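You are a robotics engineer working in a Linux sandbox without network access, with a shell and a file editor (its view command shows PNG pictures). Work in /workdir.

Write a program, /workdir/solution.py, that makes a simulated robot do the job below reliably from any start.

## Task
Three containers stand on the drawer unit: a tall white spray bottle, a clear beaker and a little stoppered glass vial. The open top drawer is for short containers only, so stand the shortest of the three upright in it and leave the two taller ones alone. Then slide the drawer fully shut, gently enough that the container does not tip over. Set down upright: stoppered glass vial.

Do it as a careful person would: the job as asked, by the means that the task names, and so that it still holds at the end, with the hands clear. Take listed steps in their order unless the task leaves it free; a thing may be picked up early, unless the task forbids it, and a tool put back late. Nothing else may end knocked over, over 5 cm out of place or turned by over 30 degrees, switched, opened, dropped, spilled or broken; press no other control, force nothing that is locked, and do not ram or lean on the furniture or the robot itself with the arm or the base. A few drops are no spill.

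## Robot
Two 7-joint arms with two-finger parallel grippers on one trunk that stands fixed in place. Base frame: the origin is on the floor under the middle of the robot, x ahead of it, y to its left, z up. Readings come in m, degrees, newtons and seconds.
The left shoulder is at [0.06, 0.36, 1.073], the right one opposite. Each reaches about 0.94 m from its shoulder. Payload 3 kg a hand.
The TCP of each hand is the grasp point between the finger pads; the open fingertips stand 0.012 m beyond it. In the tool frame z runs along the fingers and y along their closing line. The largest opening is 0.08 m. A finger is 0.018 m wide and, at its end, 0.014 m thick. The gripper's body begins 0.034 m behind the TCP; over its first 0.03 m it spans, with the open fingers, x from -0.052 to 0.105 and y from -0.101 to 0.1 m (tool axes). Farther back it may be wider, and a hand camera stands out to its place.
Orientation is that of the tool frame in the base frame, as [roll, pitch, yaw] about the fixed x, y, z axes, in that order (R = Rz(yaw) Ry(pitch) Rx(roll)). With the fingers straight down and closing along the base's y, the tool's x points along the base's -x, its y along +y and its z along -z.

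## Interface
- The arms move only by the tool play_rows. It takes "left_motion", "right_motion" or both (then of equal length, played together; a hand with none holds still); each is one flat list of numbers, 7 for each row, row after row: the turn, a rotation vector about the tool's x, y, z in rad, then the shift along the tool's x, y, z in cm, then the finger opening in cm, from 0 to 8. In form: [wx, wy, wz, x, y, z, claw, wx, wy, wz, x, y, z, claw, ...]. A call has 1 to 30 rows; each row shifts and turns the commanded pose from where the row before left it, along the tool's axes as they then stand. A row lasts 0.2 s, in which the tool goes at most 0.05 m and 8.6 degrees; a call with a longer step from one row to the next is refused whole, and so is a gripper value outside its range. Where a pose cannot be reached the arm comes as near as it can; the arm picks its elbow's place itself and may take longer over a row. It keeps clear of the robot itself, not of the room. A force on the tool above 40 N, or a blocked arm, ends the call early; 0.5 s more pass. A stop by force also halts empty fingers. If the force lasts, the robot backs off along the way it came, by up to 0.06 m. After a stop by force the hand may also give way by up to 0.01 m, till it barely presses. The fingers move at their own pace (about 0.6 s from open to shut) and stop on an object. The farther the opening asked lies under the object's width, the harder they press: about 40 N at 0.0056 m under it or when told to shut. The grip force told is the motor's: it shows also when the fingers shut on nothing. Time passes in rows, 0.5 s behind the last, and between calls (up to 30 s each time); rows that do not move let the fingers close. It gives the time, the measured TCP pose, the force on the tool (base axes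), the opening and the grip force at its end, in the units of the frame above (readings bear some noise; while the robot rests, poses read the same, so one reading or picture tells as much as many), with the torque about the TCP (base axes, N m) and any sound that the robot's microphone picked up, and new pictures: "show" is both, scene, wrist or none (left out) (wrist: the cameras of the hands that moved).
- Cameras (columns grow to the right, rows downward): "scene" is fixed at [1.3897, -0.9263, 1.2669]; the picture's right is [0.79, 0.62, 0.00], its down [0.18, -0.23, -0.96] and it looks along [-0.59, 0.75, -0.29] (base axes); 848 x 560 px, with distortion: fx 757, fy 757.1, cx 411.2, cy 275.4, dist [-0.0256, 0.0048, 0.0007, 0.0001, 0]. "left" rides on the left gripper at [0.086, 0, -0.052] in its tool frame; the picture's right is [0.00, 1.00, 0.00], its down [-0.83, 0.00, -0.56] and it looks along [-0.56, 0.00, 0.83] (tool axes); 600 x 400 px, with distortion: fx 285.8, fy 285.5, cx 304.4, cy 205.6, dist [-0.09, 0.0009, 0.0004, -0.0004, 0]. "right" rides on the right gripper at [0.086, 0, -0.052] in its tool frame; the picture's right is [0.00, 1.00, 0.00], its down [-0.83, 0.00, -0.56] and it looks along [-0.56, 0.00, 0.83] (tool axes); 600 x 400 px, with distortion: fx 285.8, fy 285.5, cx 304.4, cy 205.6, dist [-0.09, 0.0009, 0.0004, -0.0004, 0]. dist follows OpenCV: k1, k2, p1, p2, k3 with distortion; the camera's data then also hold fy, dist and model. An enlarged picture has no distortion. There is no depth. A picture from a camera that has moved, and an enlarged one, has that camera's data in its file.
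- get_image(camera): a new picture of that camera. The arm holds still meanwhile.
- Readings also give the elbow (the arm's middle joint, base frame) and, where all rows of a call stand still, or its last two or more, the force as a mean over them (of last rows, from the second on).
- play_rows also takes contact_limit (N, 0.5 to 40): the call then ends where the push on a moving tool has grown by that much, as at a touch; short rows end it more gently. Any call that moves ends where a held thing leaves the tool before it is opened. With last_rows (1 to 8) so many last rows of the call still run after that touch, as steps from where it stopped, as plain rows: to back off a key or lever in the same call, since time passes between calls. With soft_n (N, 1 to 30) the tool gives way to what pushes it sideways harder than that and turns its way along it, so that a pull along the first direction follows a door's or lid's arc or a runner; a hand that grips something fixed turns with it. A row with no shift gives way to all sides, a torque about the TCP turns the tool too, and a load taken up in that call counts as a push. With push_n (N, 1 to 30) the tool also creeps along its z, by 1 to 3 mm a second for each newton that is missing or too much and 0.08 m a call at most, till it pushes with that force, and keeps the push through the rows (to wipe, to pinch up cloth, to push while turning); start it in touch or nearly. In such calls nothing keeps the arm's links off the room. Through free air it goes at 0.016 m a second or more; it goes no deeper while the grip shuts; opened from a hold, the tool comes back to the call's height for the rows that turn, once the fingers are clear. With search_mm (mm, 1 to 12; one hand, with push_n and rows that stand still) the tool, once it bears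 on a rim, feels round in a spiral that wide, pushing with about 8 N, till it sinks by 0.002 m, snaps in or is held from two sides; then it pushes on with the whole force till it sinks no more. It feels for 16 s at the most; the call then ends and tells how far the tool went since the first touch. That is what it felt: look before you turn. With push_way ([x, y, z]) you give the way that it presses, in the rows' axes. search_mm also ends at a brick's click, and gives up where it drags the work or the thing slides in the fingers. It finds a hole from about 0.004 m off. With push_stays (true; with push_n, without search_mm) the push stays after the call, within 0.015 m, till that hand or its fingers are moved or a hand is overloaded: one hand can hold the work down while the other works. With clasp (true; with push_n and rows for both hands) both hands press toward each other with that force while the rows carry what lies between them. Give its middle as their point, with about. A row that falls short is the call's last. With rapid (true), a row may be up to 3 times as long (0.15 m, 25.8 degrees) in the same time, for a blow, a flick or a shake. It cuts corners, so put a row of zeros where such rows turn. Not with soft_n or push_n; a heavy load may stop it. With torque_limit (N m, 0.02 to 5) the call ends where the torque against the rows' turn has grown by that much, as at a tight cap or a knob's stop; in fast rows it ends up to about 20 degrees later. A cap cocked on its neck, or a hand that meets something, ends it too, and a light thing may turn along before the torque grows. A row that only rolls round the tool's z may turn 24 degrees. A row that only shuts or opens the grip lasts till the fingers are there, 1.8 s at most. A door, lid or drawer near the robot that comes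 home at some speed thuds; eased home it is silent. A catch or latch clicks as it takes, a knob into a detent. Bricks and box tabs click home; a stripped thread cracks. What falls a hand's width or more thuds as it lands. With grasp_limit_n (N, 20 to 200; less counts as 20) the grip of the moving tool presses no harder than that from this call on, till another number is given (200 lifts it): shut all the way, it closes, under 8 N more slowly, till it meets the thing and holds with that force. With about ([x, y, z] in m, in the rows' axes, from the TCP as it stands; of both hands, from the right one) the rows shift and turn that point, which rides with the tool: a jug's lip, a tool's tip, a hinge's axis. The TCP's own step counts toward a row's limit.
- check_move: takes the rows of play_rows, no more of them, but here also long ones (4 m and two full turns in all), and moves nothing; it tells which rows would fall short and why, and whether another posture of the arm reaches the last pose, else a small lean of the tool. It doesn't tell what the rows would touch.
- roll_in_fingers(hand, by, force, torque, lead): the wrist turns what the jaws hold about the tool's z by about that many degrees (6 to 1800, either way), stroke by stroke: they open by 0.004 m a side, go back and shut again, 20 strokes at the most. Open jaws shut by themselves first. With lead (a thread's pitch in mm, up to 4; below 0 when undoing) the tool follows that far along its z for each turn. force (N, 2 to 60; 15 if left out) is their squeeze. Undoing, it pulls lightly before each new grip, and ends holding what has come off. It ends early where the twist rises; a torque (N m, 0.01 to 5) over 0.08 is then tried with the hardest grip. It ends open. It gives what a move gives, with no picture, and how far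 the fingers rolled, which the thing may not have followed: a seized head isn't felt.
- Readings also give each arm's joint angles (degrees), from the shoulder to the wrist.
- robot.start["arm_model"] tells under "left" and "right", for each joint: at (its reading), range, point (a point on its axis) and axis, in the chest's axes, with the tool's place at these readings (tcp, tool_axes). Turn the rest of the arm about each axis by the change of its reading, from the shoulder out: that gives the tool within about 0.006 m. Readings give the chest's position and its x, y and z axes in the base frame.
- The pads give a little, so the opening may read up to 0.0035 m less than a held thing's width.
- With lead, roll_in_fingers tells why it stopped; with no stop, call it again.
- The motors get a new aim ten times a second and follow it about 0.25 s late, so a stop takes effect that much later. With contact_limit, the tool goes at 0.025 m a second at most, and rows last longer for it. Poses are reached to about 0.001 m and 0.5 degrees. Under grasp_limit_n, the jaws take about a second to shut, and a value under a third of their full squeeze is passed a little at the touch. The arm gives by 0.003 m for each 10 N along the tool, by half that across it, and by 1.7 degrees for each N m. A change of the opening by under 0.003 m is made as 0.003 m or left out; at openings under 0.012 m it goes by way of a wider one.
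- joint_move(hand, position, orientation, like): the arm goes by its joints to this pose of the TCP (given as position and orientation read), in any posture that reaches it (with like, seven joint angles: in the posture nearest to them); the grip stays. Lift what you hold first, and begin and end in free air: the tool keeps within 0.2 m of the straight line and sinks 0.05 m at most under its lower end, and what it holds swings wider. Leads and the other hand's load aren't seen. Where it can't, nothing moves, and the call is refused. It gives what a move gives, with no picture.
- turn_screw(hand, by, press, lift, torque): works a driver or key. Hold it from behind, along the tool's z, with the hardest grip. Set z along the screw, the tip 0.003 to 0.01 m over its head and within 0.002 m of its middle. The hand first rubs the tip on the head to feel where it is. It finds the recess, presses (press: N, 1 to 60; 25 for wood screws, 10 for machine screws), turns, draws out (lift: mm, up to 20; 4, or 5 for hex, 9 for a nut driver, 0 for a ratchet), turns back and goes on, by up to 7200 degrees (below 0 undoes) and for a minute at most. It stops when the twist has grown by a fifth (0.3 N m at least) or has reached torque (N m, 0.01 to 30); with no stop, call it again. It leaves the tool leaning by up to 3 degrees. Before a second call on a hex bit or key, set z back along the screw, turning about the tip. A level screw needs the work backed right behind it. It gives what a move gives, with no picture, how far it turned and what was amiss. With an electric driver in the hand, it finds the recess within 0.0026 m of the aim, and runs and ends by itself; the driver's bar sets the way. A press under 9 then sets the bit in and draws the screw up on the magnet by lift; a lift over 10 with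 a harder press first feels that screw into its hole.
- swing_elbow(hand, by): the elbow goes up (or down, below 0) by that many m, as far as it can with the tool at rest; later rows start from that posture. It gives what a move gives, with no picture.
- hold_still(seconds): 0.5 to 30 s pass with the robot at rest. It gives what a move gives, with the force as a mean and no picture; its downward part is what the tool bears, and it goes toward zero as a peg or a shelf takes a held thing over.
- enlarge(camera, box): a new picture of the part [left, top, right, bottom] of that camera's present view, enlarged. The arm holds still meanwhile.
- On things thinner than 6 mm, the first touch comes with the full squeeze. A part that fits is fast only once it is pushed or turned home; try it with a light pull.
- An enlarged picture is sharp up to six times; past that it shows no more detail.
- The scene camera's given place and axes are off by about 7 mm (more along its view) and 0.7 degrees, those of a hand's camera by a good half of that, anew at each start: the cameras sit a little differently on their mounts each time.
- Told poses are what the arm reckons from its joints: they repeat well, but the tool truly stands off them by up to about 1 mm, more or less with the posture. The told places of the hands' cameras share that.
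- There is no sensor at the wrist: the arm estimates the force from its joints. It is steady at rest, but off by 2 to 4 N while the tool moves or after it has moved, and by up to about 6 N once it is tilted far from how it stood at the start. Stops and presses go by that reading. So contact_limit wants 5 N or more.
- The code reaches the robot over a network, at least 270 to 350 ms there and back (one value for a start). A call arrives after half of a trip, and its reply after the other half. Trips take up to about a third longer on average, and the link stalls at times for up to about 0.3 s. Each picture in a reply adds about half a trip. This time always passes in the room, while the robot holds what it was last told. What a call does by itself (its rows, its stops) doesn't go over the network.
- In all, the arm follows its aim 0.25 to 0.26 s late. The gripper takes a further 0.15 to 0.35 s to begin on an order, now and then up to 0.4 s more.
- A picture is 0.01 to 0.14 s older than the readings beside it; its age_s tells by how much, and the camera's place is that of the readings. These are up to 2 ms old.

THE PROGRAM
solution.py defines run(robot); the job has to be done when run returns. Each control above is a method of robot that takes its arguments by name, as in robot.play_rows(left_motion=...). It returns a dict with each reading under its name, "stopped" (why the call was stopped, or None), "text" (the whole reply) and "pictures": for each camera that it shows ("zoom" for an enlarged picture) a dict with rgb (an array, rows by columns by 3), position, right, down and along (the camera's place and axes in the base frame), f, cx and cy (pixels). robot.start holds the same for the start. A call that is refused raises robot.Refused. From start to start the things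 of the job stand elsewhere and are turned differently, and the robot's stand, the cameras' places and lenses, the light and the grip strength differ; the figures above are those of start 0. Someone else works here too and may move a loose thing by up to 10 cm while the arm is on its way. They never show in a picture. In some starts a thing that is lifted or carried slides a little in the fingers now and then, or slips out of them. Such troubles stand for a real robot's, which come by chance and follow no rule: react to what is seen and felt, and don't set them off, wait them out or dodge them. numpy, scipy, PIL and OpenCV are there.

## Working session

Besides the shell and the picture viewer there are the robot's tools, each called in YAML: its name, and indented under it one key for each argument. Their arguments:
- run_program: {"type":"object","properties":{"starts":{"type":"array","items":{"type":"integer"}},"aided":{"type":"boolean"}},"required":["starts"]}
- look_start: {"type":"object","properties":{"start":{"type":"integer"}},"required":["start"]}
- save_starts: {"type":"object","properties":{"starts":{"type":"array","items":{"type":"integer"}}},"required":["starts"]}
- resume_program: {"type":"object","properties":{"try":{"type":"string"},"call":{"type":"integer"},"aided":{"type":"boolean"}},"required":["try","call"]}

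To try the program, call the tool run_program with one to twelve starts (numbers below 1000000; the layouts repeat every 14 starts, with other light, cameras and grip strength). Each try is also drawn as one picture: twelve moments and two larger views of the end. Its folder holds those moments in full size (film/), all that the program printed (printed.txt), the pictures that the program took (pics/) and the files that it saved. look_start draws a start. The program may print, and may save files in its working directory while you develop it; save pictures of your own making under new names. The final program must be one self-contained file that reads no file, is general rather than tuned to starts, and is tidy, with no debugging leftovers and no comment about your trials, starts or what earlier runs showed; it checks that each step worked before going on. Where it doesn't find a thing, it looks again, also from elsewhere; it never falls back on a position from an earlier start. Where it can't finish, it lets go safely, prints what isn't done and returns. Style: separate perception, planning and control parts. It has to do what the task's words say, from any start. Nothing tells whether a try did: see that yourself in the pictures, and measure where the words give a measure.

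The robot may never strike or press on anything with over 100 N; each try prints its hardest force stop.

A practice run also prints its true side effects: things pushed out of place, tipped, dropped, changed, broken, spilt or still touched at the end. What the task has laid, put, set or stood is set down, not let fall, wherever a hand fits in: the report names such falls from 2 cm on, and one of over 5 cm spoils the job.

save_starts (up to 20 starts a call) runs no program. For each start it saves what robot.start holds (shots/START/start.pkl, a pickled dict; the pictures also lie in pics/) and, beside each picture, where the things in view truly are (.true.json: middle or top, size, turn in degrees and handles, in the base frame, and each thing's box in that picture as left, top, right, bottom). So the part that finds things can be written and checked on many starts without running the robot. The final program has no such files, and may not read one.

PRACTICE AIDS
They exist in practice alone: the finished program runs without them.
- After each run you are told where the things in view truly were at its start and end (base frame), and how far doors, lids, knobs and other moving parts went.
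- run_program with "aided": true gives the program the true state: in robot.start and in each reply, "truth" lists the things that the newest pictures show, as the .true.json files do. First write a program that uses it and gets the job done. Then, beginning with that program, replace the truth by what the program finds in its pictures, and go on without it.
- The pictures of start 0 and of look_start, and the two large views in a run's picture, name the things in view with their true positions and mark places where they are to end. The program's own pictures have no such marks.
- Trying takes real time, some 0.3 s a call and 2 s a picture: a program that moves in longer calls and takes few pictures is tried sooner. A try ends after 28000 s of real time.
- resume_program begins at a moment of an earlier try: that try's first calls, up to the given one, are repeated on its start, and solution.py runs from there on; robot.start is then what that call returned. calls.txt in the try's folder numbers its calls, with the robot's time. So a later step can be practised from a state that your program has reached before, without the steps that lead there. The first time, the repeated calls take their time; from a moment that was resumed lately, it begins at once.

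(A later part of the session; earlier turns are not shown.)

View /workdir/v/m0.png

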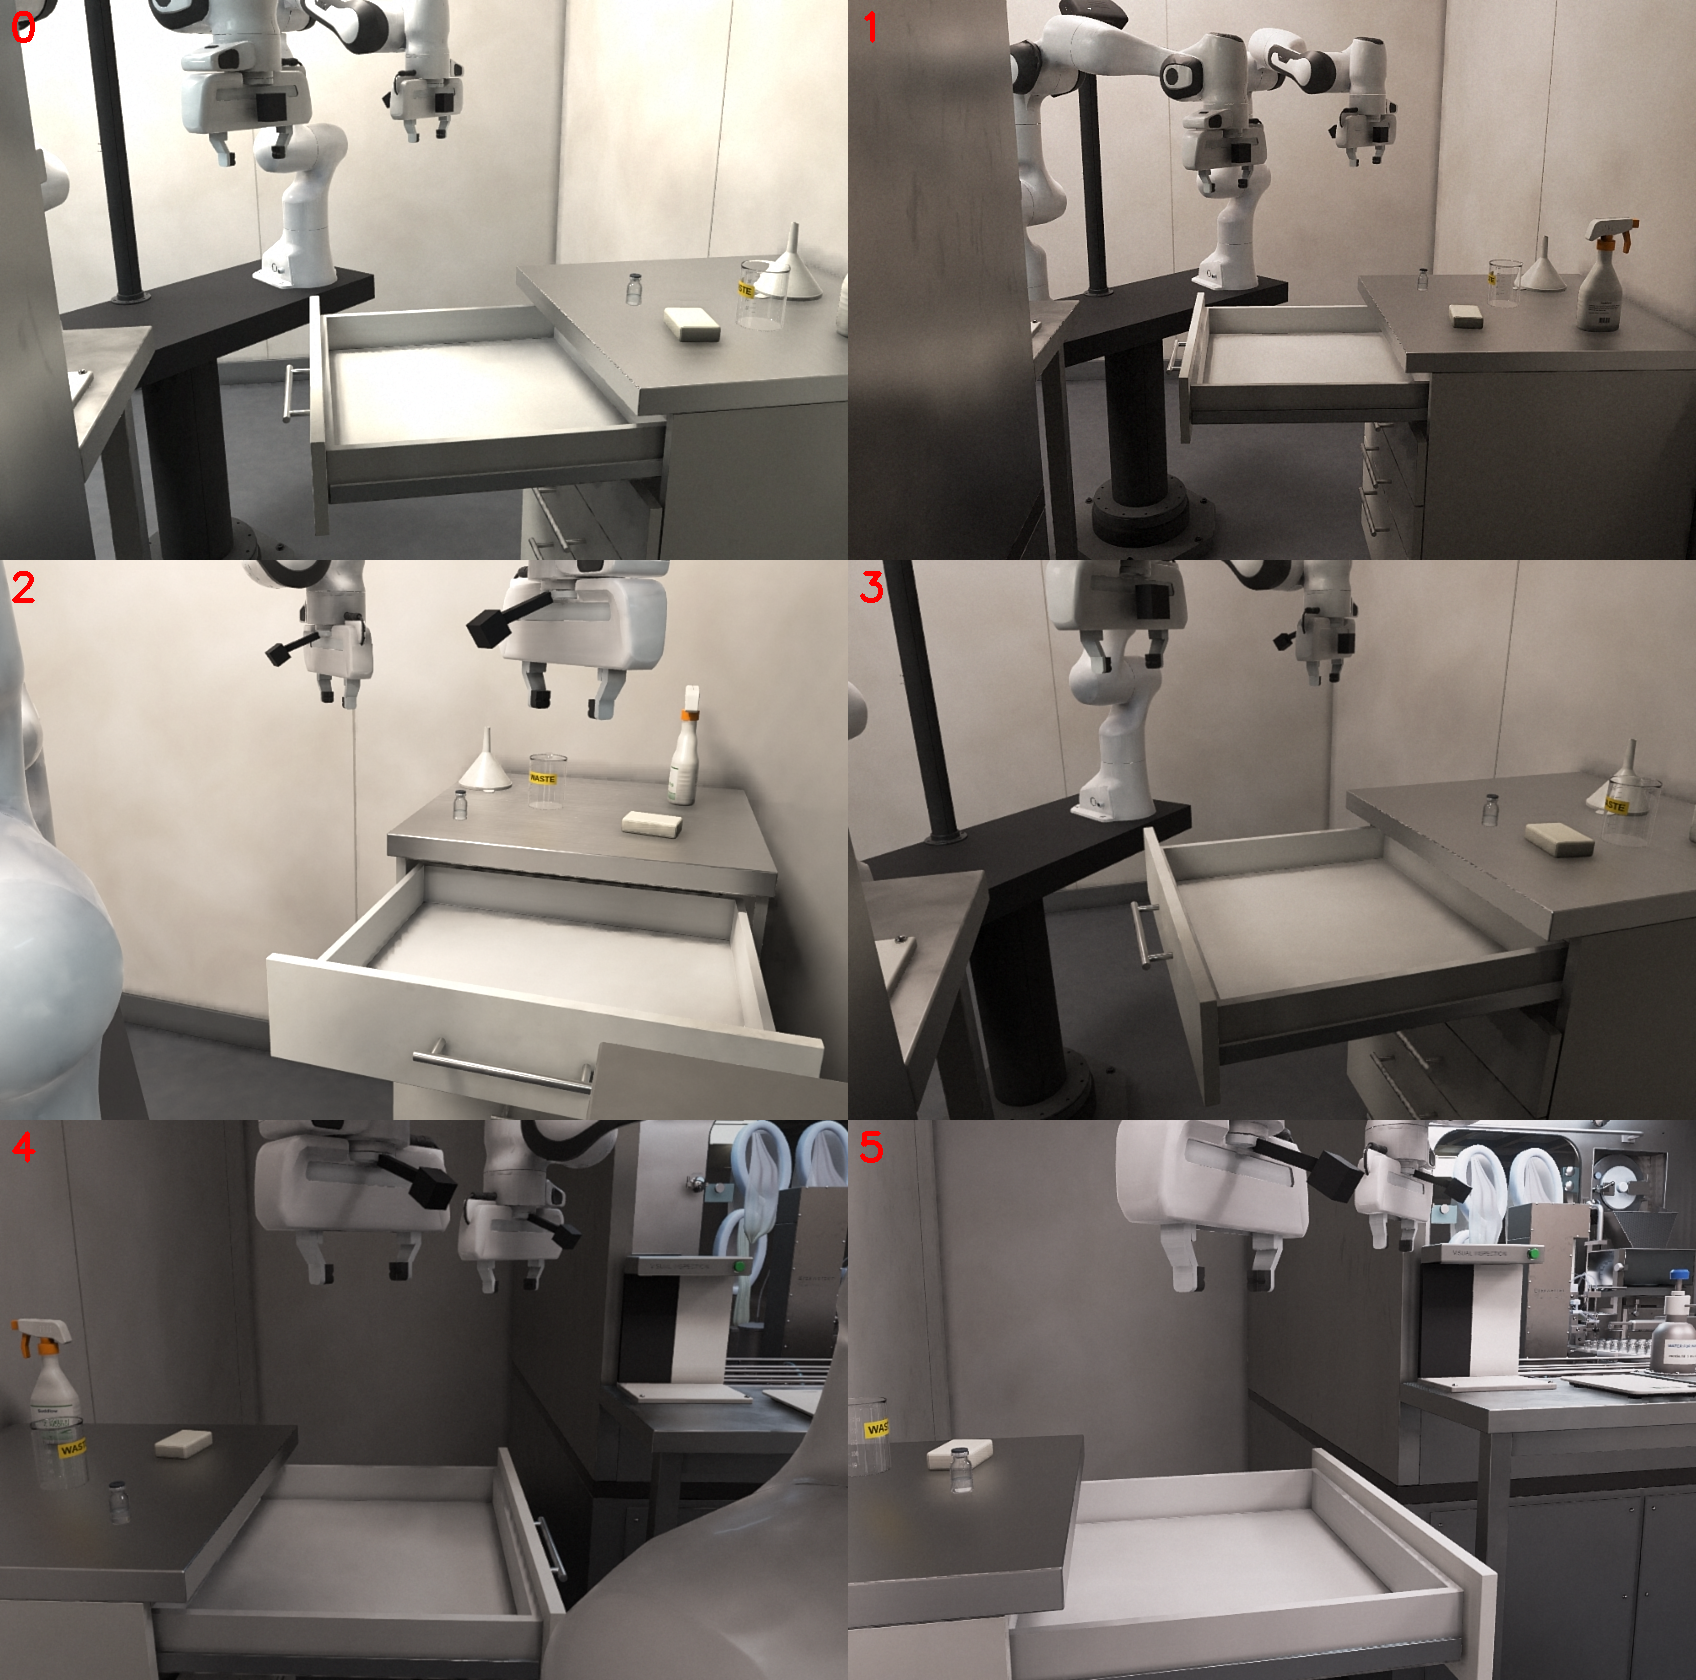

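View /workdir/v/m1.png

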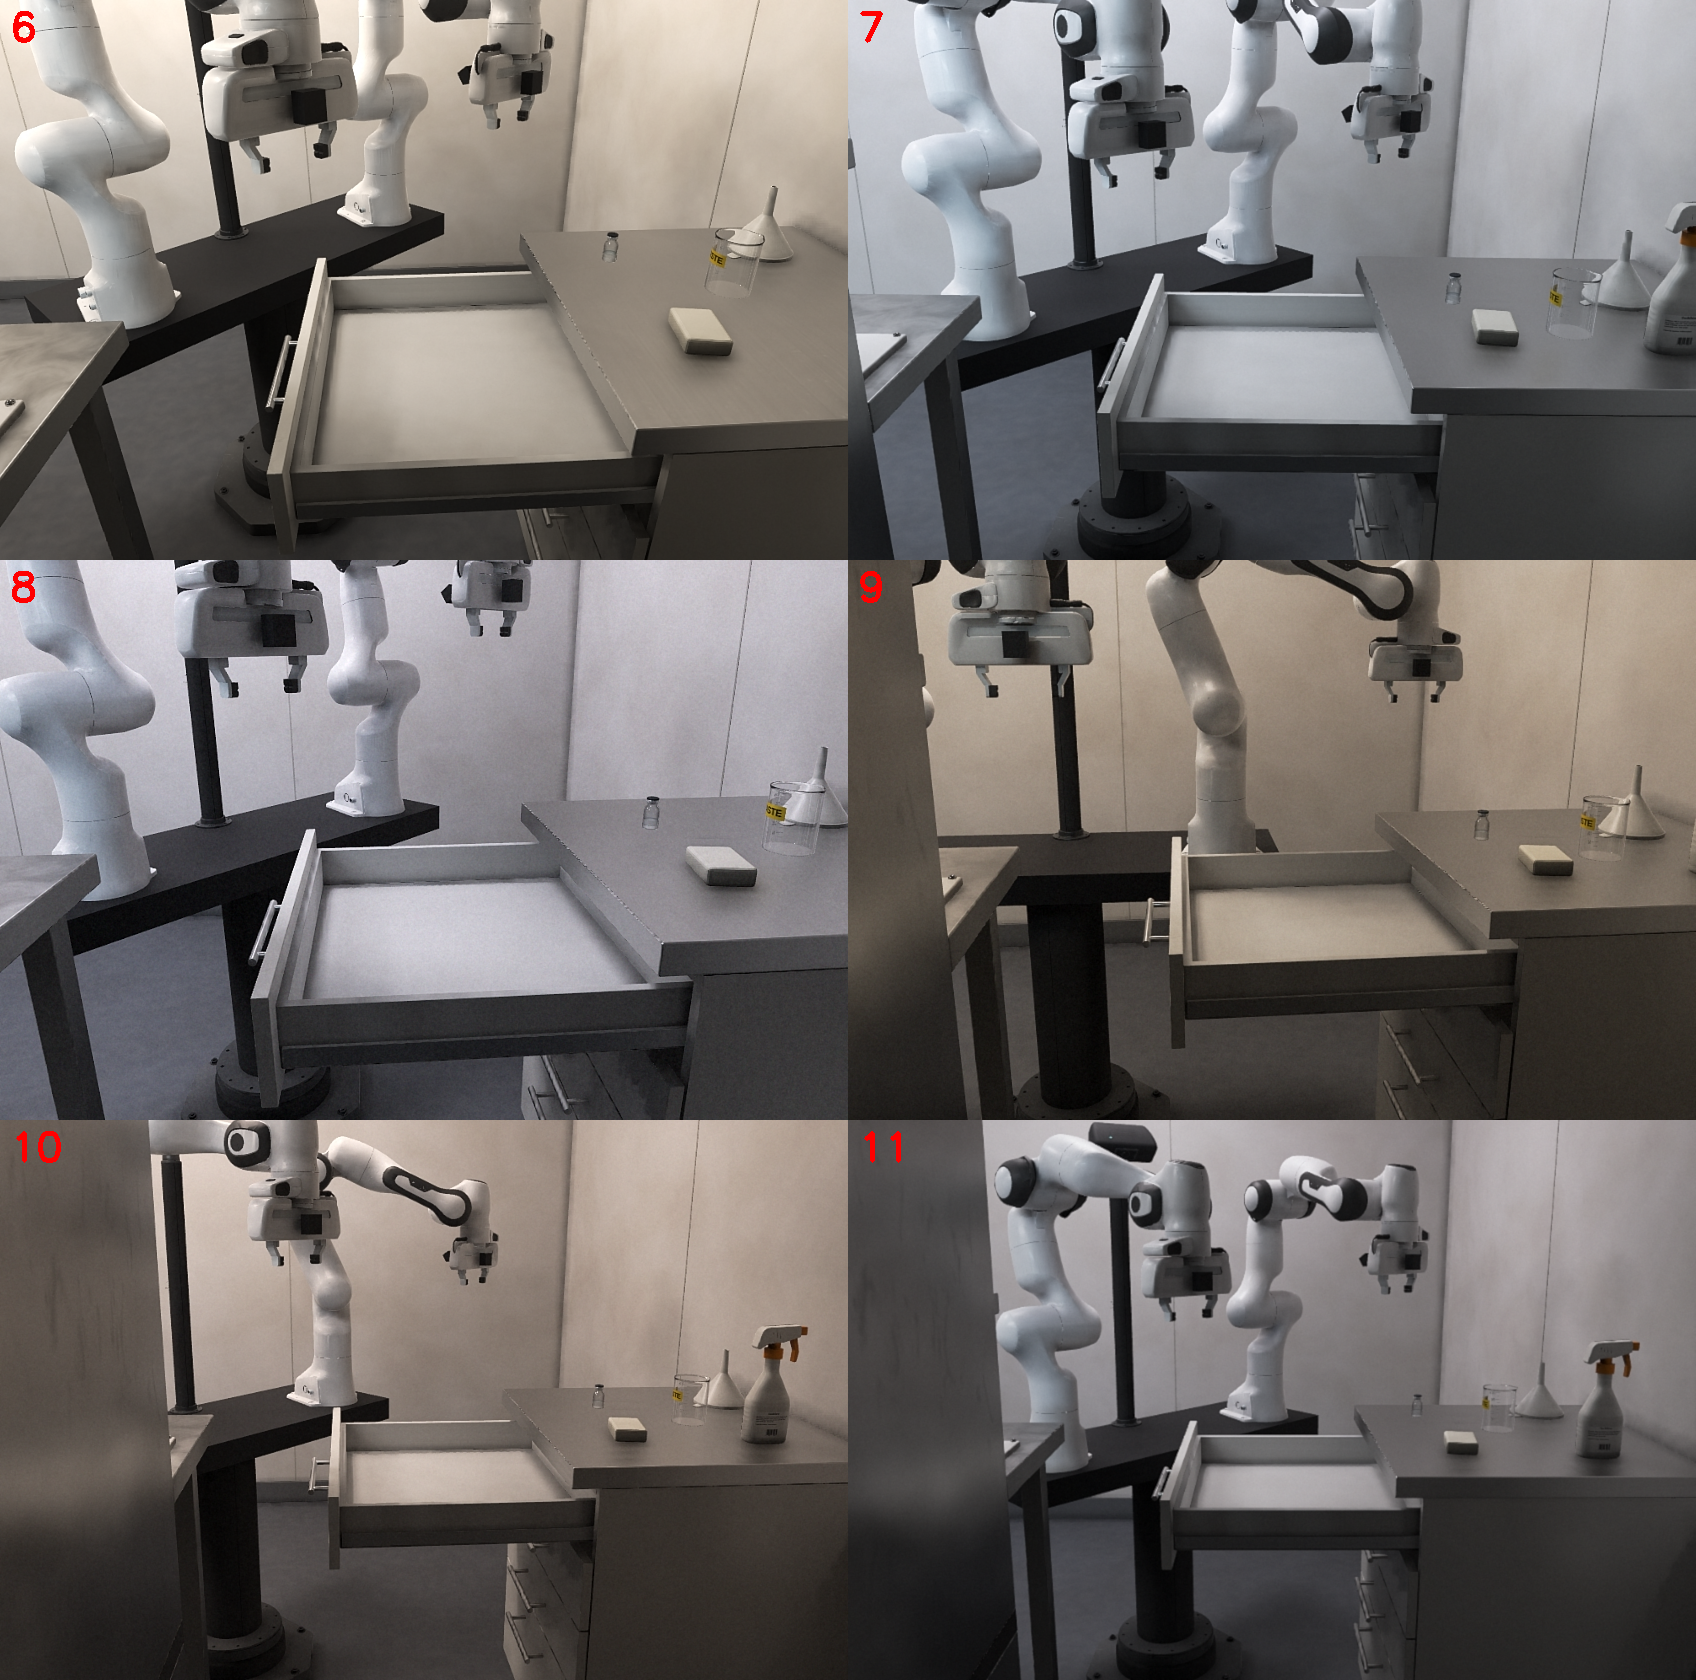

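View /workdir/v/m2.png

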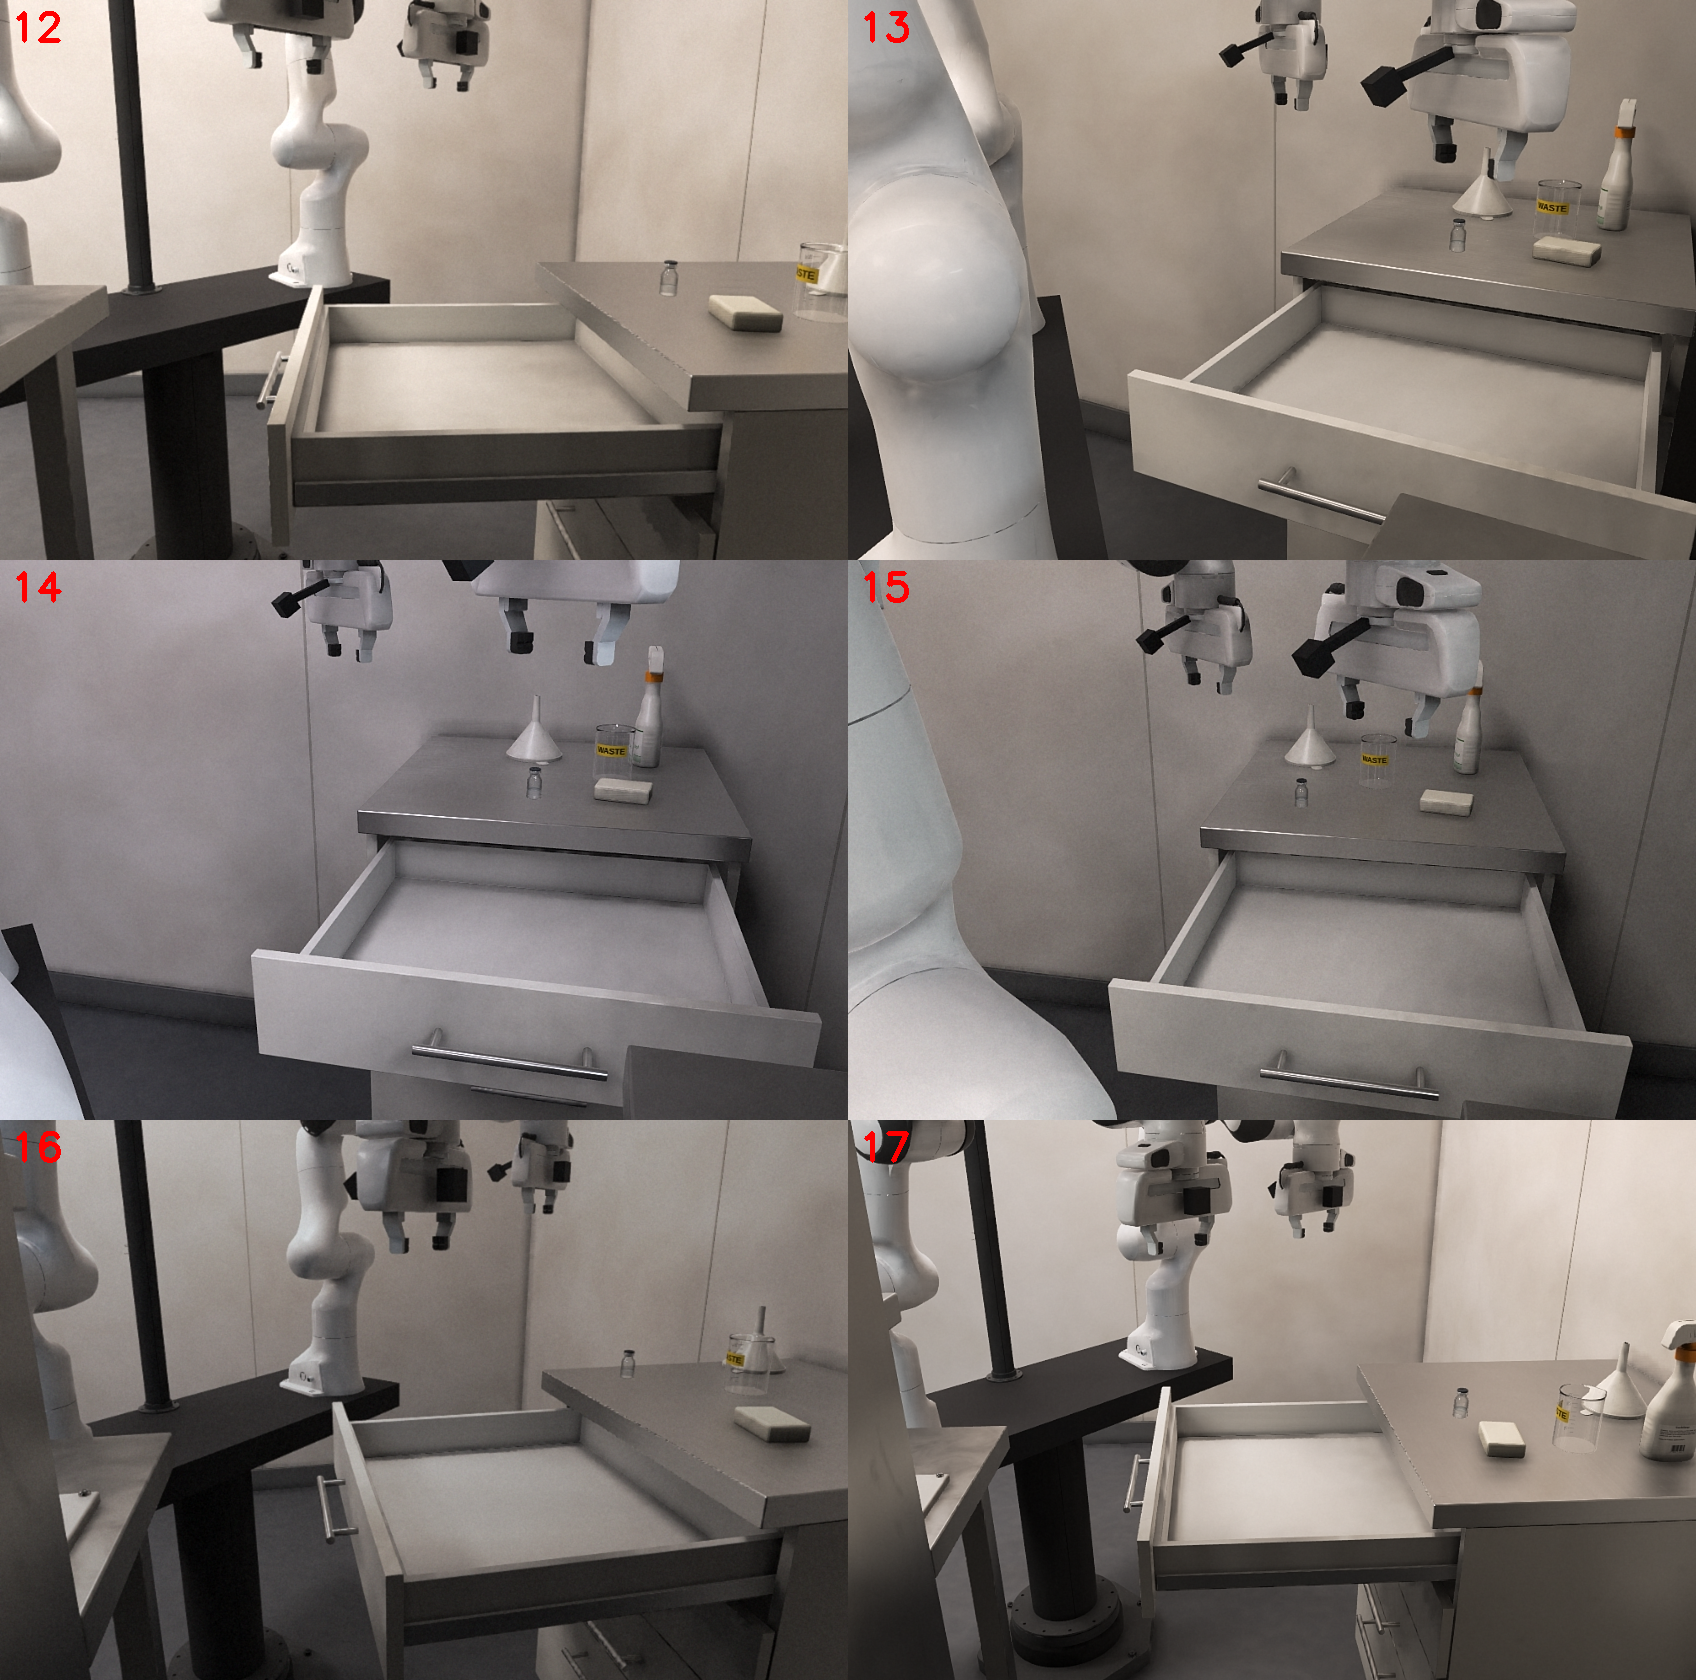

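```bash
mkdir -p /workdir/dev; cd /workdir/dev; cat > common.py <<'E'
import pickle,json,numpy as np,cv2
def load(i):
    d=pickle.load(open(f'/workdir/shots/{i}/start.pkl','rb'))
    T={}
    for c in('scene','left','right'):
        for t in json.load(open(f'/workdir/shots/{i}/pics/000_{c}.true.json'))['things']: T[t['name']]=t
    return d,T
def frame(T):
    t=T['top supply unit drawer inside']; o=np.array(t['top'][:2]+[0]); y=np.radians(t['yaw']-90)
    a=np.array([np.cos(y),np.sin(y),0]); return o,np.c_[a,np.cross([0,0,1],a),[0,0,1]]
def ray(p,uv):
    K=np.array([[p['f'],0,p['cx']],[0,p.get('fy',p['f']),p['cy']],[0,0,1]])
    n=cv2.undistortPoints(np.array(uv,float).reshape(-1,1,2),K,np.array(p.get('dist',np.zeros(5)),float)).reshape(2)
    return n[0]*p['right']+n[1]*p['down']+p['along']
def hit(p,uv,z):
    r=ray(p,uv); return p['position']+r*(z-p['position'][2])/r[2]
E
cat > m1.py <<'E'
from common import *
def tri(name,obs):
    A=np.zeros((3,3));b=np.zeros(3)
    for i,uv in obs:
        d,T=load(i);o,R=frame(T);p=d['pictures']['scene']
        r=R.T@ray(p,uv);r/=np.linalg.norm(r);c=R.T@(p['position']-o)
        M=np.eye(3)-np.outer(r,r);A+=M;b+=M@c
    print(name,np.linalg.solve(A,b).round(3))
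tri('top FL',[(0,(516,267)),(1,(510,277)),(2,(387,274)),(3,(498,230)),(4,(185,452)),(5,(215,448)),(6,(520,234)),(7,(508,258)),(8,(521,244)),(12,(536,262)),(13,(433,253)),(14,(358,251)),(15,(353,268))])
tri('top FR',[(0,(639,388)),(1,(559,353)),(2,(778,316)),(3,(706,351)),(4,(298,306)),(5,(236,316)),(6,(636,430)),(7,(565,389)),(8,(663,385)),(12,(692,377)),(14,(751,278)),(15,(718,294))])
tri('top BL',[(2,(460,210)),(13,(555,187)),(14,(432,177)),(15,(420,180))])
tri('top BR',[(2,(744,230)),(14,(705,188)),(15,(674,191))])
tri('panel TL out',[(0,(310,297)),(2,(267,399)),(3,(294,268)),(6,(318,259)),(7,(307,275)),(8,(305,270)),(12,(313,286)),(13,(280,375)),(14,(252,395)),(15,(261,425)),(5,(649,454))])
tri('panel TR out',[(0,(310,444)),(2,(823,488)),(3,(352,443)),(6,(267,476)),(7,(250,414)),(8,(250,438)),(12,(267,423)),(14,(821,461)),(15,(784,484)),(4,(508,329)),(5,(474,328))])
tri('panel BL out',[(2,(271,495)),(13,(286,471)),(14,(259,492)),(15,(268,511))])
tri('panel BR out',[(0,(315,534)),(3,(358,543)),(8,(262,547)),(12,(272,545)),(15,(773,571))])
E
python3 m1.py
python3 -c "
from common import *
for i in range(14):
    d,T=load(i);o,R=frame(T)
    v=np.array(T['stoppered vial']['centre'])
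    print(i,(R.T@(v-o)).round(3),'reach',np.hypot(v[0]-.06,v[1]-.36).round(3),'Lsh',(R.T@(np.array([.06,.36,0])-o)).round(2),'Rsh',(R.T@(np.array([.06,-.36,0])-o)).round(2),{k:(R.T@(np.array(t['centre'])-o)).round(3) for k,t in T.items() if 'drawer' not in k and 'stopper' not in k})
"
```

```text
top FL [-0.154 -0.287  0.866]
top FR [-0.153  0.305  0.869]
top BL [-1.038 -0.36   0.8  ]
top BR [-0.985  0.338  0.815]
panel TL out [ 0.26  -0.289  0.826]
panel TR out [0.261 0.299 0.827]
panel BL out [ 0.231 -0.305  0.677]
panel BR out [0.253 0.308 0.704]
0 [-0.289 -0.028  0.894] reach 0.88 Lsh [ 0.26 -0.71  0.  ] Rsh [ 0.77 -0.2   0.  ] {}
1 [-0.288 -0.142  0.894] reach 0.728 Lsh [ 0.16 -0.71  0.  ] Rsh [ 0.67 -0.2   0.  ] {'waste beaker': array([-0.441, -0.012,  0.917])}
2 [-0.288 -0.208  0.894] reach 0.712 Lsh [ 0.21 -0.71  0.  ] Rsh [ 0.72 -0.2   0.  ] {}
3 [-0.289 -0.006  0.894] reach 0.897 Lsh [ 0.26 -0.71  0.  ] Rsh [ 0.77 -0.2   0.  ] {}
4 [-0.289 -0.172  0.894] reach 0.773 Lsh [ 0.26 -0.71  0.  ] Rsh [ 0.77 -0.2   0.  ] {}
5 [-0.29  -0.027  0.894] reach 0.881 Lsh [ 0.26 -0.71  0.  ] Rsh [ 0.77 -0.2   0.  ] {}
6 [-0.288 -0.153  0.894] reach 0.731 Lsh [ 0.11 -0.76  0.  ] Rsh [ 0.62 -0.25  0.  ] {'waste beaker': array([-0.441, -0.023,  0.917])}
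7 [-0.288 -0.024  0.894] reach 0.773 Lsh [ 0.06 -0.71  0.  ] Rsh [ 0.57 -0.2   0.  ] {'cleanroom sponge': array([-0.317,  0.12 ,  0.883]), 'waste beaker': array([-0.441,  0.105,  0.917])}
8 [-0.324 -0.1    0.894] reach 0.794 Lsh [ 0.11 -0.76  0.  ] Rsh [ 0.62 -0.25  0.  ] {}
9 [-0.289 -0.063  0.894] reach 0.579 Lsh [ 0.15 -0.44  0.  ] Rsh [ 0.87 -0.44  0.  ] {}
10 [-0.333 -0.1    0.894] reach 0.855 Lsh [ 0.26 -0.71  0.  ] Rsh [ 0.77 -0.2   0.  ] {}
11 [-0.288 -0.167  0.894] reach 0.649 Lsh [ 0.06 -0.71  0.  ] Rsh [ 0.57 -0.2   0.  ] {'waste beaker': array([-0.441, -0.037,  0.917]), 'funnel': array([-0.576, -0.187,  0.932])}
12 [-0.29  -0.031  0.894] reach 0.878 Lsh [ 0.26 -0.71  0.  ] Rsh [ 0.77 -0.2   0.  ] {}
13 [-0.288 -0.044  0.894] reach 0.756 Lsh [ 0.06 -0.71  0.  ] Rsh [ 0.57 -0.2   0.  ] {}
```

save_starts:
  starts: [20,21,22,23,24,25,26,27,28,29,30,31,32,33,34,35,36,37,38,39]

```text
shots/20: start.pkl, pics/000_scene.true.json, pics/000_right.true.json, pics/000_left.true.json
shots/21: start.pkl, pics/000_scene.true.json, pics/000_right.true.json, pics/000_left.true.json
shots/22: start.pkl, pics/000_scene.true.json, pics/000_right.true.json, pics/000_left.true.json
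shots/23: start.pkl, pics/000_scene.true.json, pics/000_right.true.json, pics/000_left.true.json
shots/24: start.pkl, pics/000_scene.true.json, pics/000_right.true.json, pics/000_left.true.json
shots/25: start.pkl, pics/000_scene.true.json, pics/000_right.true.json, pics/000_left.true.json
shots/26: start.pkl, pics/000_scene.true.json, pics/000_right.true.json, pics/000_left.true.json
shots/27: start.pkl, pics/000_scene.true.json, pics/000_right.true.json, pics/000_left.true.json
shots/28: start.pkl, pics/000_scene.true.json, pics/000_right.true.json, pics/000_left.true.json
shots/29: start.pkl, pics/000_scene.true.json, pics/000_right.true.json, pics/000_left.true.json
shots/30: start.pkl, pics/000_scene.true.json, pics/000_right.true.json, pics/000_left.true.json
shots/31: start.pkl, pics/000_scene.true.json, pics/000_right.true.json, pics/000_left.true.json
shots/32: start.pkl, pics/000_scene.true.json, pics/000_right.true.json, pics/000_left.true.json
shots/33: start.pkl, pics/000_scene.true.json, pics/000_right.true.json, pics/000_left.true.json
shots/34: start.pkl, pics/000_scene.true.json, pics/000_right.true.json, pics/000_left.true.json
shots/35: start.pkl, pics/000_scene.true.json, pics/000_right.true.json, pics/000_left.true.json
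shots/36: start.pkl, pics/000_scene.true.json, pics/000_right.true.json, pics/000_left.true.json
shots/37: start.pkl, pics/000_scene.true.json, pics/000_right.true.json, pics/000_left.true.json
shots/38: start.pkl, pics/000_scene.true.json, pics/000_right.true.json, pics/000_left.true.json
shots/39: start.pkl, pics/000_scene.true.json, pics/000_right.true.json, pics/000_left.true.json
```

```bash
cd /workdir/dev; cat > base.py <<'E'
import numpy as np, cv2, pickle
from scipy.spatial.transform import Rotation as Rot
UP=np.array([0,0,1.])
def tool_axes(heading,tilt):
    out=np.array([np.cos(heading),np.sin(heading),0]); 
    z=np.sin(tilt)*out-np.cos(tilt)*UP; x=np.cos(tilt)*out+np.sin(tilt)*UP
    return np.c_[x,np.cross(z,x),z]
class Hand:
    def __init__(s,robot,name):
        s.r=robot;s.n=name;s.last=robot.start;s.claw=8.
    @property
    def p(s): return np.array(s.last[s.n+'_position'])
    @property
    def R(s): return Rot.from_euler('xyz',s.last[s.n+'_orientation'],degrees=True).as_matrix()
    def rep(s,tag=''):
        l=s.last;n=s.n
        print(tag,'t',l['t'],l[n+'_position'],l[n+'_orientation'],'F',l[n+'_wrist_force'],'w',l[n+'_gripper_width'],l[n+'_grasp_force'],'q',l[n+'_joint angles'],l['stopped'])
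    def play(s,rows,**k):
        for i in range(0,len(rows),30):
            s.last=s.r.play_rows(**{s.n+'_motion':[float(v) for r in rows[i:i+30] for v in r]},**k)
            if s.last['stopped']: break
        s.rep()
        return s.last
    def go(s,p,R=None,step=.04,**k):
        R=s.R if R is None else R
        w=Rot.from_matrix(s.R.T@R).as_rotvec();d=np.array(p)-s.p
        n=int(max(1,np.ceil(np.linalg.norm(d)/step),np.ceil(np.linalg.norm(w)/.13)))
        rows=[[*(w/n),*(100*(s.R@Rot.from_rotvec(w*i/n).as_matrix()).T@d/n),s.claw] for i in range(n)]
        return s.play(rows,**k)
    def grip(s,c,**k):
        s.claw=c; return s.play([[0]*6+[c]],**k)
    def jm(s,p,R,like=None):
        k={} if like is None else {'like':[float(v) for v in like]}
        s.last=s.r.joint_move(hand=s.n,position=[float(v) for v in p],orientation=[float(v) for v in Rot.from_matrix(R).as_euler('xyz',degrees=True)],**k); s.rep('jm')
E
cat > ex1.py <<'E'
def run(robot):
    T={t['name']:t for t in robot.start['truth']} if isinstance(robot.start['truth'],list) else None
    print(robot.start['truth'])
    v=np.array(T['stoppered vial']['centre']); o=np.array(T['top supply unit drawer inside']['top']); a=np.array(T['top supply unit drawer']['axis']);a/=np.linalg.norm(a); b=np.cross(UP,a)
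    H=Hand(robot,'left'); sh=np.array([.06,.36,1.073]); log=[]
    def snap(tag,cam='left'):
        r=robot.get_image(camera=cam); log.append((tag,r))
    hd=np.arctan2(*(v-sh)[1::-1]); tilt=np.radians(40)
    R=tool_axes(hd,tilt)
    H.jm(v-R[:,2]*.15+UP*.08,R,like=[0,0,0,100,0,30,-180]); snap('far')
    H.go(v-R[:,2]*.06+UP*.05); snap('mid')
    r=robot.enlarge(camera='left',box=[200,100,400,300]); log.append(('zoom',r)); print({k:(x if k!='rgb' else x.shape) for k,x in r['pictures']['zoom'].items()}); print(r['text'])
    H.go(v-R[:,2]*.05); snap('near')
    H.go(v-UP*.002,step=.015); snap('at')
    H.grip(0,grasp_limit_n=25); print(H.last['text']); snap('held')
    H.go(v+UP*.02,step=.01); snap('lift'); snap('lift','scene')
    g=o+UP*.022
    R2=tool_axes(np.arctan2(*(g-sh)[1::-1]),tilt)
    H.go([g[0],g[1],v[2]+.02],R2,step=.025); snap('over')
    H.go(g+UP*.015,step=.02); snap('low'); snap('low','scene')
    H.go(g-UP*.004,step=.002,contact_limit=5); print(H.last['text']); snap('down')
    H.grip(6); snap('open')
    H.go(H.p-R2[:,2]*.05,step=.015); snap('back')
    H.go(H.p+UP*.15); snap('up')
    # push
    c=o+a*.26-b*.17; c[2]=.775
    R3=tool_axes(np.arctan2(-a[1],-a[0])-np.radians(30),np.radians(45))
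    H.claw=0
    H.go(c+a*.05+UP*.18,R3); snap('above')
    H.go(c+a*.05); snap('front'); snap('front','scene')
    for k in range(5):
        H.go(H.p-a*.105,step=.005,contact_limit=20); print(H.last['text'])
        if H.last['stopped']:break
    snap('shut'); snap('shut','scene')
    H.go(H.p+a*.08,step=.02); H.go(H.p+UP*.2); snap('end'); snap('end','scene')
    pickle.dump(log,open('log.pkl','wb'))
E
cat base.py ex1.py > ../solution.py
```

```text
(no output)
```

run_program:
  starts: [0]
  aided: true

```text
start 0: the program ran to its end; ended at 72 s after 43 calls; force stops 0; side effects: none; picture: runs/003_start0/film.png
truly, at the start (base frame, m): stoppered vial middle [0.935, 0.267, 0.894], turned -135.0 degrees; top supply unit drawer inside top [0.75, 0.043, 0.728], turned -45.0 degrees; top supply unit drawer middle [0.705, -0.002, 0.744], slid to 0.445 (shut 0.0, open 0.445)
truly, at the end (base frame, m): stoppered vial middle [1.055, 0.347, 0.752], turned -153.0 degrees; top supply unit drawer middle [1.009, 0.302, 0.744], slid to 0.0152 (shut 0.0, open 0.445); cleanroom sponge middle [1.059, 0.183, 0.883]
truly, parts that move: top supply unit drawer slides from 0 (shut) to 445 (open) mm: 445 at the start, 15.2 to 445 on the way, 15.2 at the end; second supply unit drawer slides from 0 (shut) to 445 (open) mm: 0 at the start, 0 to 0 on the way, 0 at the end; third supply unit drawer slides from 0 (shut) to 445 (open) mm: 0 at the start, 0 to 0 on the way, 0 at the end
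 [0.0, 1.0, 0.0], [-0.0001, 0.0, 1.0]]
 t 62.9 [0.71, 0.2399, 0.7751] [179.9, -45.2, 15.6] F [-4.4, -1.4, -1.1] w 0.0 8.7 q [56.6, 61.9, -48.2, 118.1, -14.7, -20.7, -108.9] None
t: 62.9
left_position: [0.71, 0.2399, 0.7751]
left_orientation: [179.9, -45.2, 15.6]
left_wrist_force: [-4.4, -1.4, -1.1]
left_wrist_torque: [0.13, -0.29, 0.32]
left_gripper_width: 0.0
left_grasp_force: 8.7
left_joint angles: [56.6, 61.9, -48.2, 118.1, -14.7, -20.7, -108.9]
left_elbow: [0.279, 0.1401, 1.1728]
right_position: [0.5772, -0.2353, 1.1514]
right_orientation: [-180.0, 0.0, -180.0]
right_wrist_force: [-0.7, 0.3, 0.6]
right_wrist_torque: [-0.22, -0.28, 0.03]
right_gripper_width: 0.08
right_grasp_force: 0.1
right_joint angles: [8.3, -5.3, 5.1, 112.8, 0.5, 72.5, 13.2]
right_elbow: [0.111, -0.345, 1.3948]
left joints allow a turn about the tool's z of: [160.0, -320.0]
chest position: [-0.0001, 0.0001, 1.073]
chest axes: [[1.0, 0.0, 0.0], [0.0, 1.0, 0.0], [0.0, 0.0, 1.0]]
 t 65.5 [0.7307, 0.2593, 0.7737] [179.9, -45.9, 16.3] F [-3.8, -2.7, -1.4] w 0.0 9.0 q [52.6, 63.2, -47.7, 114.4, -15.8, -20.4, -108.8] stopped in row 8 (left hand): the force on the tool changed by as much as was asked; the commanded pose now lies on the row's line, as far along as the tool got
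t: 65.5
left_position: [0.7307, 0.2593, 0.7737]
left_orientation: [179.9, -45.9, 16.3]
left_wrist_force: [-3.8, -2.7, -1.4]
left_wrist_torque: [0.22, -0.18, 0.56]
left_gripper_width: 0.0
left_grasp_force: 9.0
left_joint angles: [52.6, 63.2, -47.7, 114.4, -15.8, -20.4, -108.8]
left_elbow: [0.295, 0.1531, 1.166]
right_position: [0.5773, -0.2354, 1.1514]
right_orientation: [-180.0, 0.0, -180.0]
right_wrist_force: [-0.1, 1.1, 0.1]
right_wrist_torque: [-0.22, -0.15, -0.07]
right_gripper_width: 0.08
right_grasp_force: 0.1
right_joint angles: [8.3, -5.3, 5.1, 112.8, 0.5, 72.5, 13.2]
right_elbow: [0.111, -0.345, 1.3948]
left joints allow a turn about the tool's z of: [160.0, -330.0]
chest position: [-0.0001, 0.0002, 1.073]
chest axes: [[1.0, 0.0, 0.0], [0.0, 1.0, -0.0001], [0.0, 0.0001, 1.0]]
stopped in row 8 (left hand): the force on the tool changed by as much as was asked; the commanded pose now lies on the row's line, as far along as the tool got
 t 68.5 [0.6726, 0.205, 0.7759] [-179.8, -45.1, 14.8] F [-1.4, 0.1, -1.4] w 0.0 9.2 q [65.5, 61.4, -50.5, 124.0, -12.3, -20.8, -106.7] None
 t 70.4 [0.6725, 0.2061, 0.9757] [-179.7, -45.0, 14.6] F [-1.4, -0.1, -0.1] w 0.0 8.8 q [78.3, 30.4, -66.9, 131.5, -24.8, -2.7, -115.9] None
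```

```bash
cd /workdir/runs/003_start0; ls . pics film; grep -E "^(jm)? t " printed.txt
```

```text
.:
calls.txt
film
film.png
log.pkl
pics
printed.txt
solution.py

film:
00_0s.png
01_5s.png
02_18s.png
03_19s.png
04_26s.png
05_31s.png
06_42s.png
07_48s.png
08_58s.png
09_63s.png
10_71s.png
11_72s.png

pics:
000_left.json
000_left.png
000_right.json
000_right.png
000_scene.json
000_scene.png
003_left.json
003_left.png
005_left.json
005_left.png
006_zoom.json
006_zoom.png
008_left.json
008_left.png
011_left.json
011_left.png
013_left.json
013_left.png
016_left.json
016_left.png
017_scene.json
017_scene.png
019_left.json
019_left.png
022_left.json
022_left.png
023_scene.json
023_scene.png
025_left.json
025_left.png
028_left.json
028_left.png
030_left.json
030_left.png
032_left.json
032_left.png
035_left.json
035_left.png
037_left.json
037_left.png
038_scene.json
038_scene.png
048_left.json
048_left.png
049_scene.json
049_scene.png
052_left.json
052_left.png
053_scene.json
053_scene.png
jm t 5.2 [0.8395, 0.2773, 1.089] [-179.8, -40.2, -6.5] F [-1.3, 0.1, -0.8] w 0.08 0.1 q [-3.0, 26.4, 10.0, 95.4, -10.2, 18.6, -173.6] None
 t 7.3 [0.8955, 0.2712, 0.9891] [-179.9, -40.1, -6.3] F [-0.6, -0.3, 0.0] w 0.08 0.0 q [0.8, 43.9, 6.2, 81.3, -10.6, 15.0, -173.4] None
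 t 9.8 [0.9033, 0.2705, 0.9327] [180.0, -39.9, -6.1] F [-2.2, 0.5, -1.0] w 0.08 0.0 q [1.2, 50.7, 5.5, 77.9, -11.8, 11.8, -172.2] None
 t 12.0 [0.9348, 0.2663, 0.8927] [180.0, -39.9, -6.2] F [-2.1, 0.2, -0.3] w 0.08 0.0 q [1.7, 62.4, 6.2, 62.7, -12.0, 15.5, -173.1] None
 t 15.8 [0.9347, 0.2666, 0.8922] [180.0, -39.9, -6.1] F [-1.9, 0.6, -0.5] w 0.023 22.9 q [1.7, 62.4, 6.1, 62.8, -12.0, 15.4, -173.1] None
 t 17.8 [0.9355, 0.2671, 0.9141] [180.0, -39.9, -6.1] F [-1.3, -0.2, -0.8] w 0.023 22.4 q [1.4, 60.1, 6.7, 63.6, -12.2, 16.9, -173.2] None
 t 22.2 [0.75, 0.0442, 0.9129] [-179.8, -40.3, -24.8] F [-0.2, -0.5, -1.3] w 0.023 22.8 q [20.8, 38.4, 1.5, 103.9, -18.9, -2.8, -163.8] None
 t 25.2 [0.7495, 0.0416, 0.7658] [-179.9, -40.3, -24.7] F [-1.2, -0.4, 0.2] w 0.023 22.9 q [26.2, 58.0, -5.5, 94.3, -19.6, -13.4, -159.0] None
 t 29.3 [0.7493, 0.0425, 0.7512] [-179.9, -40.2, -24.7] F [-1.7, 0.9, 0.5] w 0.023 22.8 q [26.4, 60.1, -5.9, 92.9, -19.6, -14.0, -158.5] stopped in row 10 (left hand): the force on the tool changed by as much as was asked; the commanded pose now lies on the row's line, as far along as the tool got
 t 31.5 [0.7493, 0.0425, 0.7512] [-179.9, -40.2, -24.7] F [-1.6, 0.8, 0.3] w 0.0598 0.1 q [26.4, 60.2, -5.9, 92.9, -19.6, -14.0, -158.5] None
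 t 33.6 [0.7203, 0.0564, 0.7894] [-179.9, -40.3, -24.7] F [-1.2, 0.1, -1.4] w 0.0598 0.1 q [28.6, 51.1, -8.4, 104.6, -20.4, -17.0, -157.3] None
 t 35.9 [0.7198, 0.056, 0.9387] [-179.8, -40.1, -24.8] F [-1.4, 0.3, -2.0] w 0.0598 0.1 q [19.1, 31.2, 2.2, 111.6, -27.2, -3.1, -156.5] None
 t 39.0 [0.412, -0.0563, 0.9556] [179.7, -45.1, 15.5] F [-1.1, 1.5, 0.2] w 0.0 9.3 q [139.7, 47.3, -81.0, 137.2, 4.8, 24.8, -102.3] None
 t 41.4 [0.41, -0.0558, 0.7745] [179.8, -45.2, 15.4] F [-1.9, 1.6, -0.3] w 0.0 9.5 q [121.4, 61.9, -55.3, 131.8, 10.9, 10.3, -92.1] None
 t 47.6 [0.4827, 0.0173, 0.7752] [179.7, -45.2, 15.9] F [-5.0, -1.7, -0.4] w 0.0 8.9 q [108.5, 60.5, -54.2, 135.6, 7.1, -1.7, -97.0] None
 t 52.6 [0.5606, 0.091, 0.7753] [179.9, -45.2, 15.7] F [-2.0, 0.2, -0.8] w 0.0 9.2 q [92.0, 60.4, -52.9, 134.2, 0.9, -11.9, -101.9] None
 t 57.7 [0.635, 0.1657, 0.7756] [179.9, -45.3, 15.6] F [-4.2, -0.3, 0.1] w 0.0 9.1 q [74.7, 61.1, -51.3, 128.5, -6.4, -18.6, -105.8] None
 t 62.9 [0.71, 0.2399, 0.7751] [179.9, -45.2, 15.6] F [-4.4, -1.4, -1.1] w 0.0 8.7 q [56.6, 61.9, -48.2, 118.1, -14.7, -20.7, -108.9] None
 t 65.5 [0.7307, 0.2593, 0.7737] [179.9, -45.9, 16.3] F [-3.8, -2.7, -1.4] w 0.0 9.0 q [52.6, 63.2, -47.7, 114.4, -15.8, -20.4, -108.8] stopped in row 8 (left hand): the force on the tool changed by as much as was asked; the commanded pose now lies on the row's line, as far along as the tool got
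 t 68.5 [0.6726, 0.205, 0.7759] [-179.8, -45.1, 14.8] F [-1.4, 0.1, -1.4] w 0.0 9.2 q [65.5, 61.4, -50.5, 124.0, -12.3, -20.8, -106.7] None
 t 70.4 [0.6725, 0.2061, 0.9757] [-179.7, -45.0, 14.6] F [-1.4, -0.1, -0.1] w 0.0 8.8 q [78.3, 30.4, -66.9, 131.5, -24.8, -2.7, -115.9] None
```

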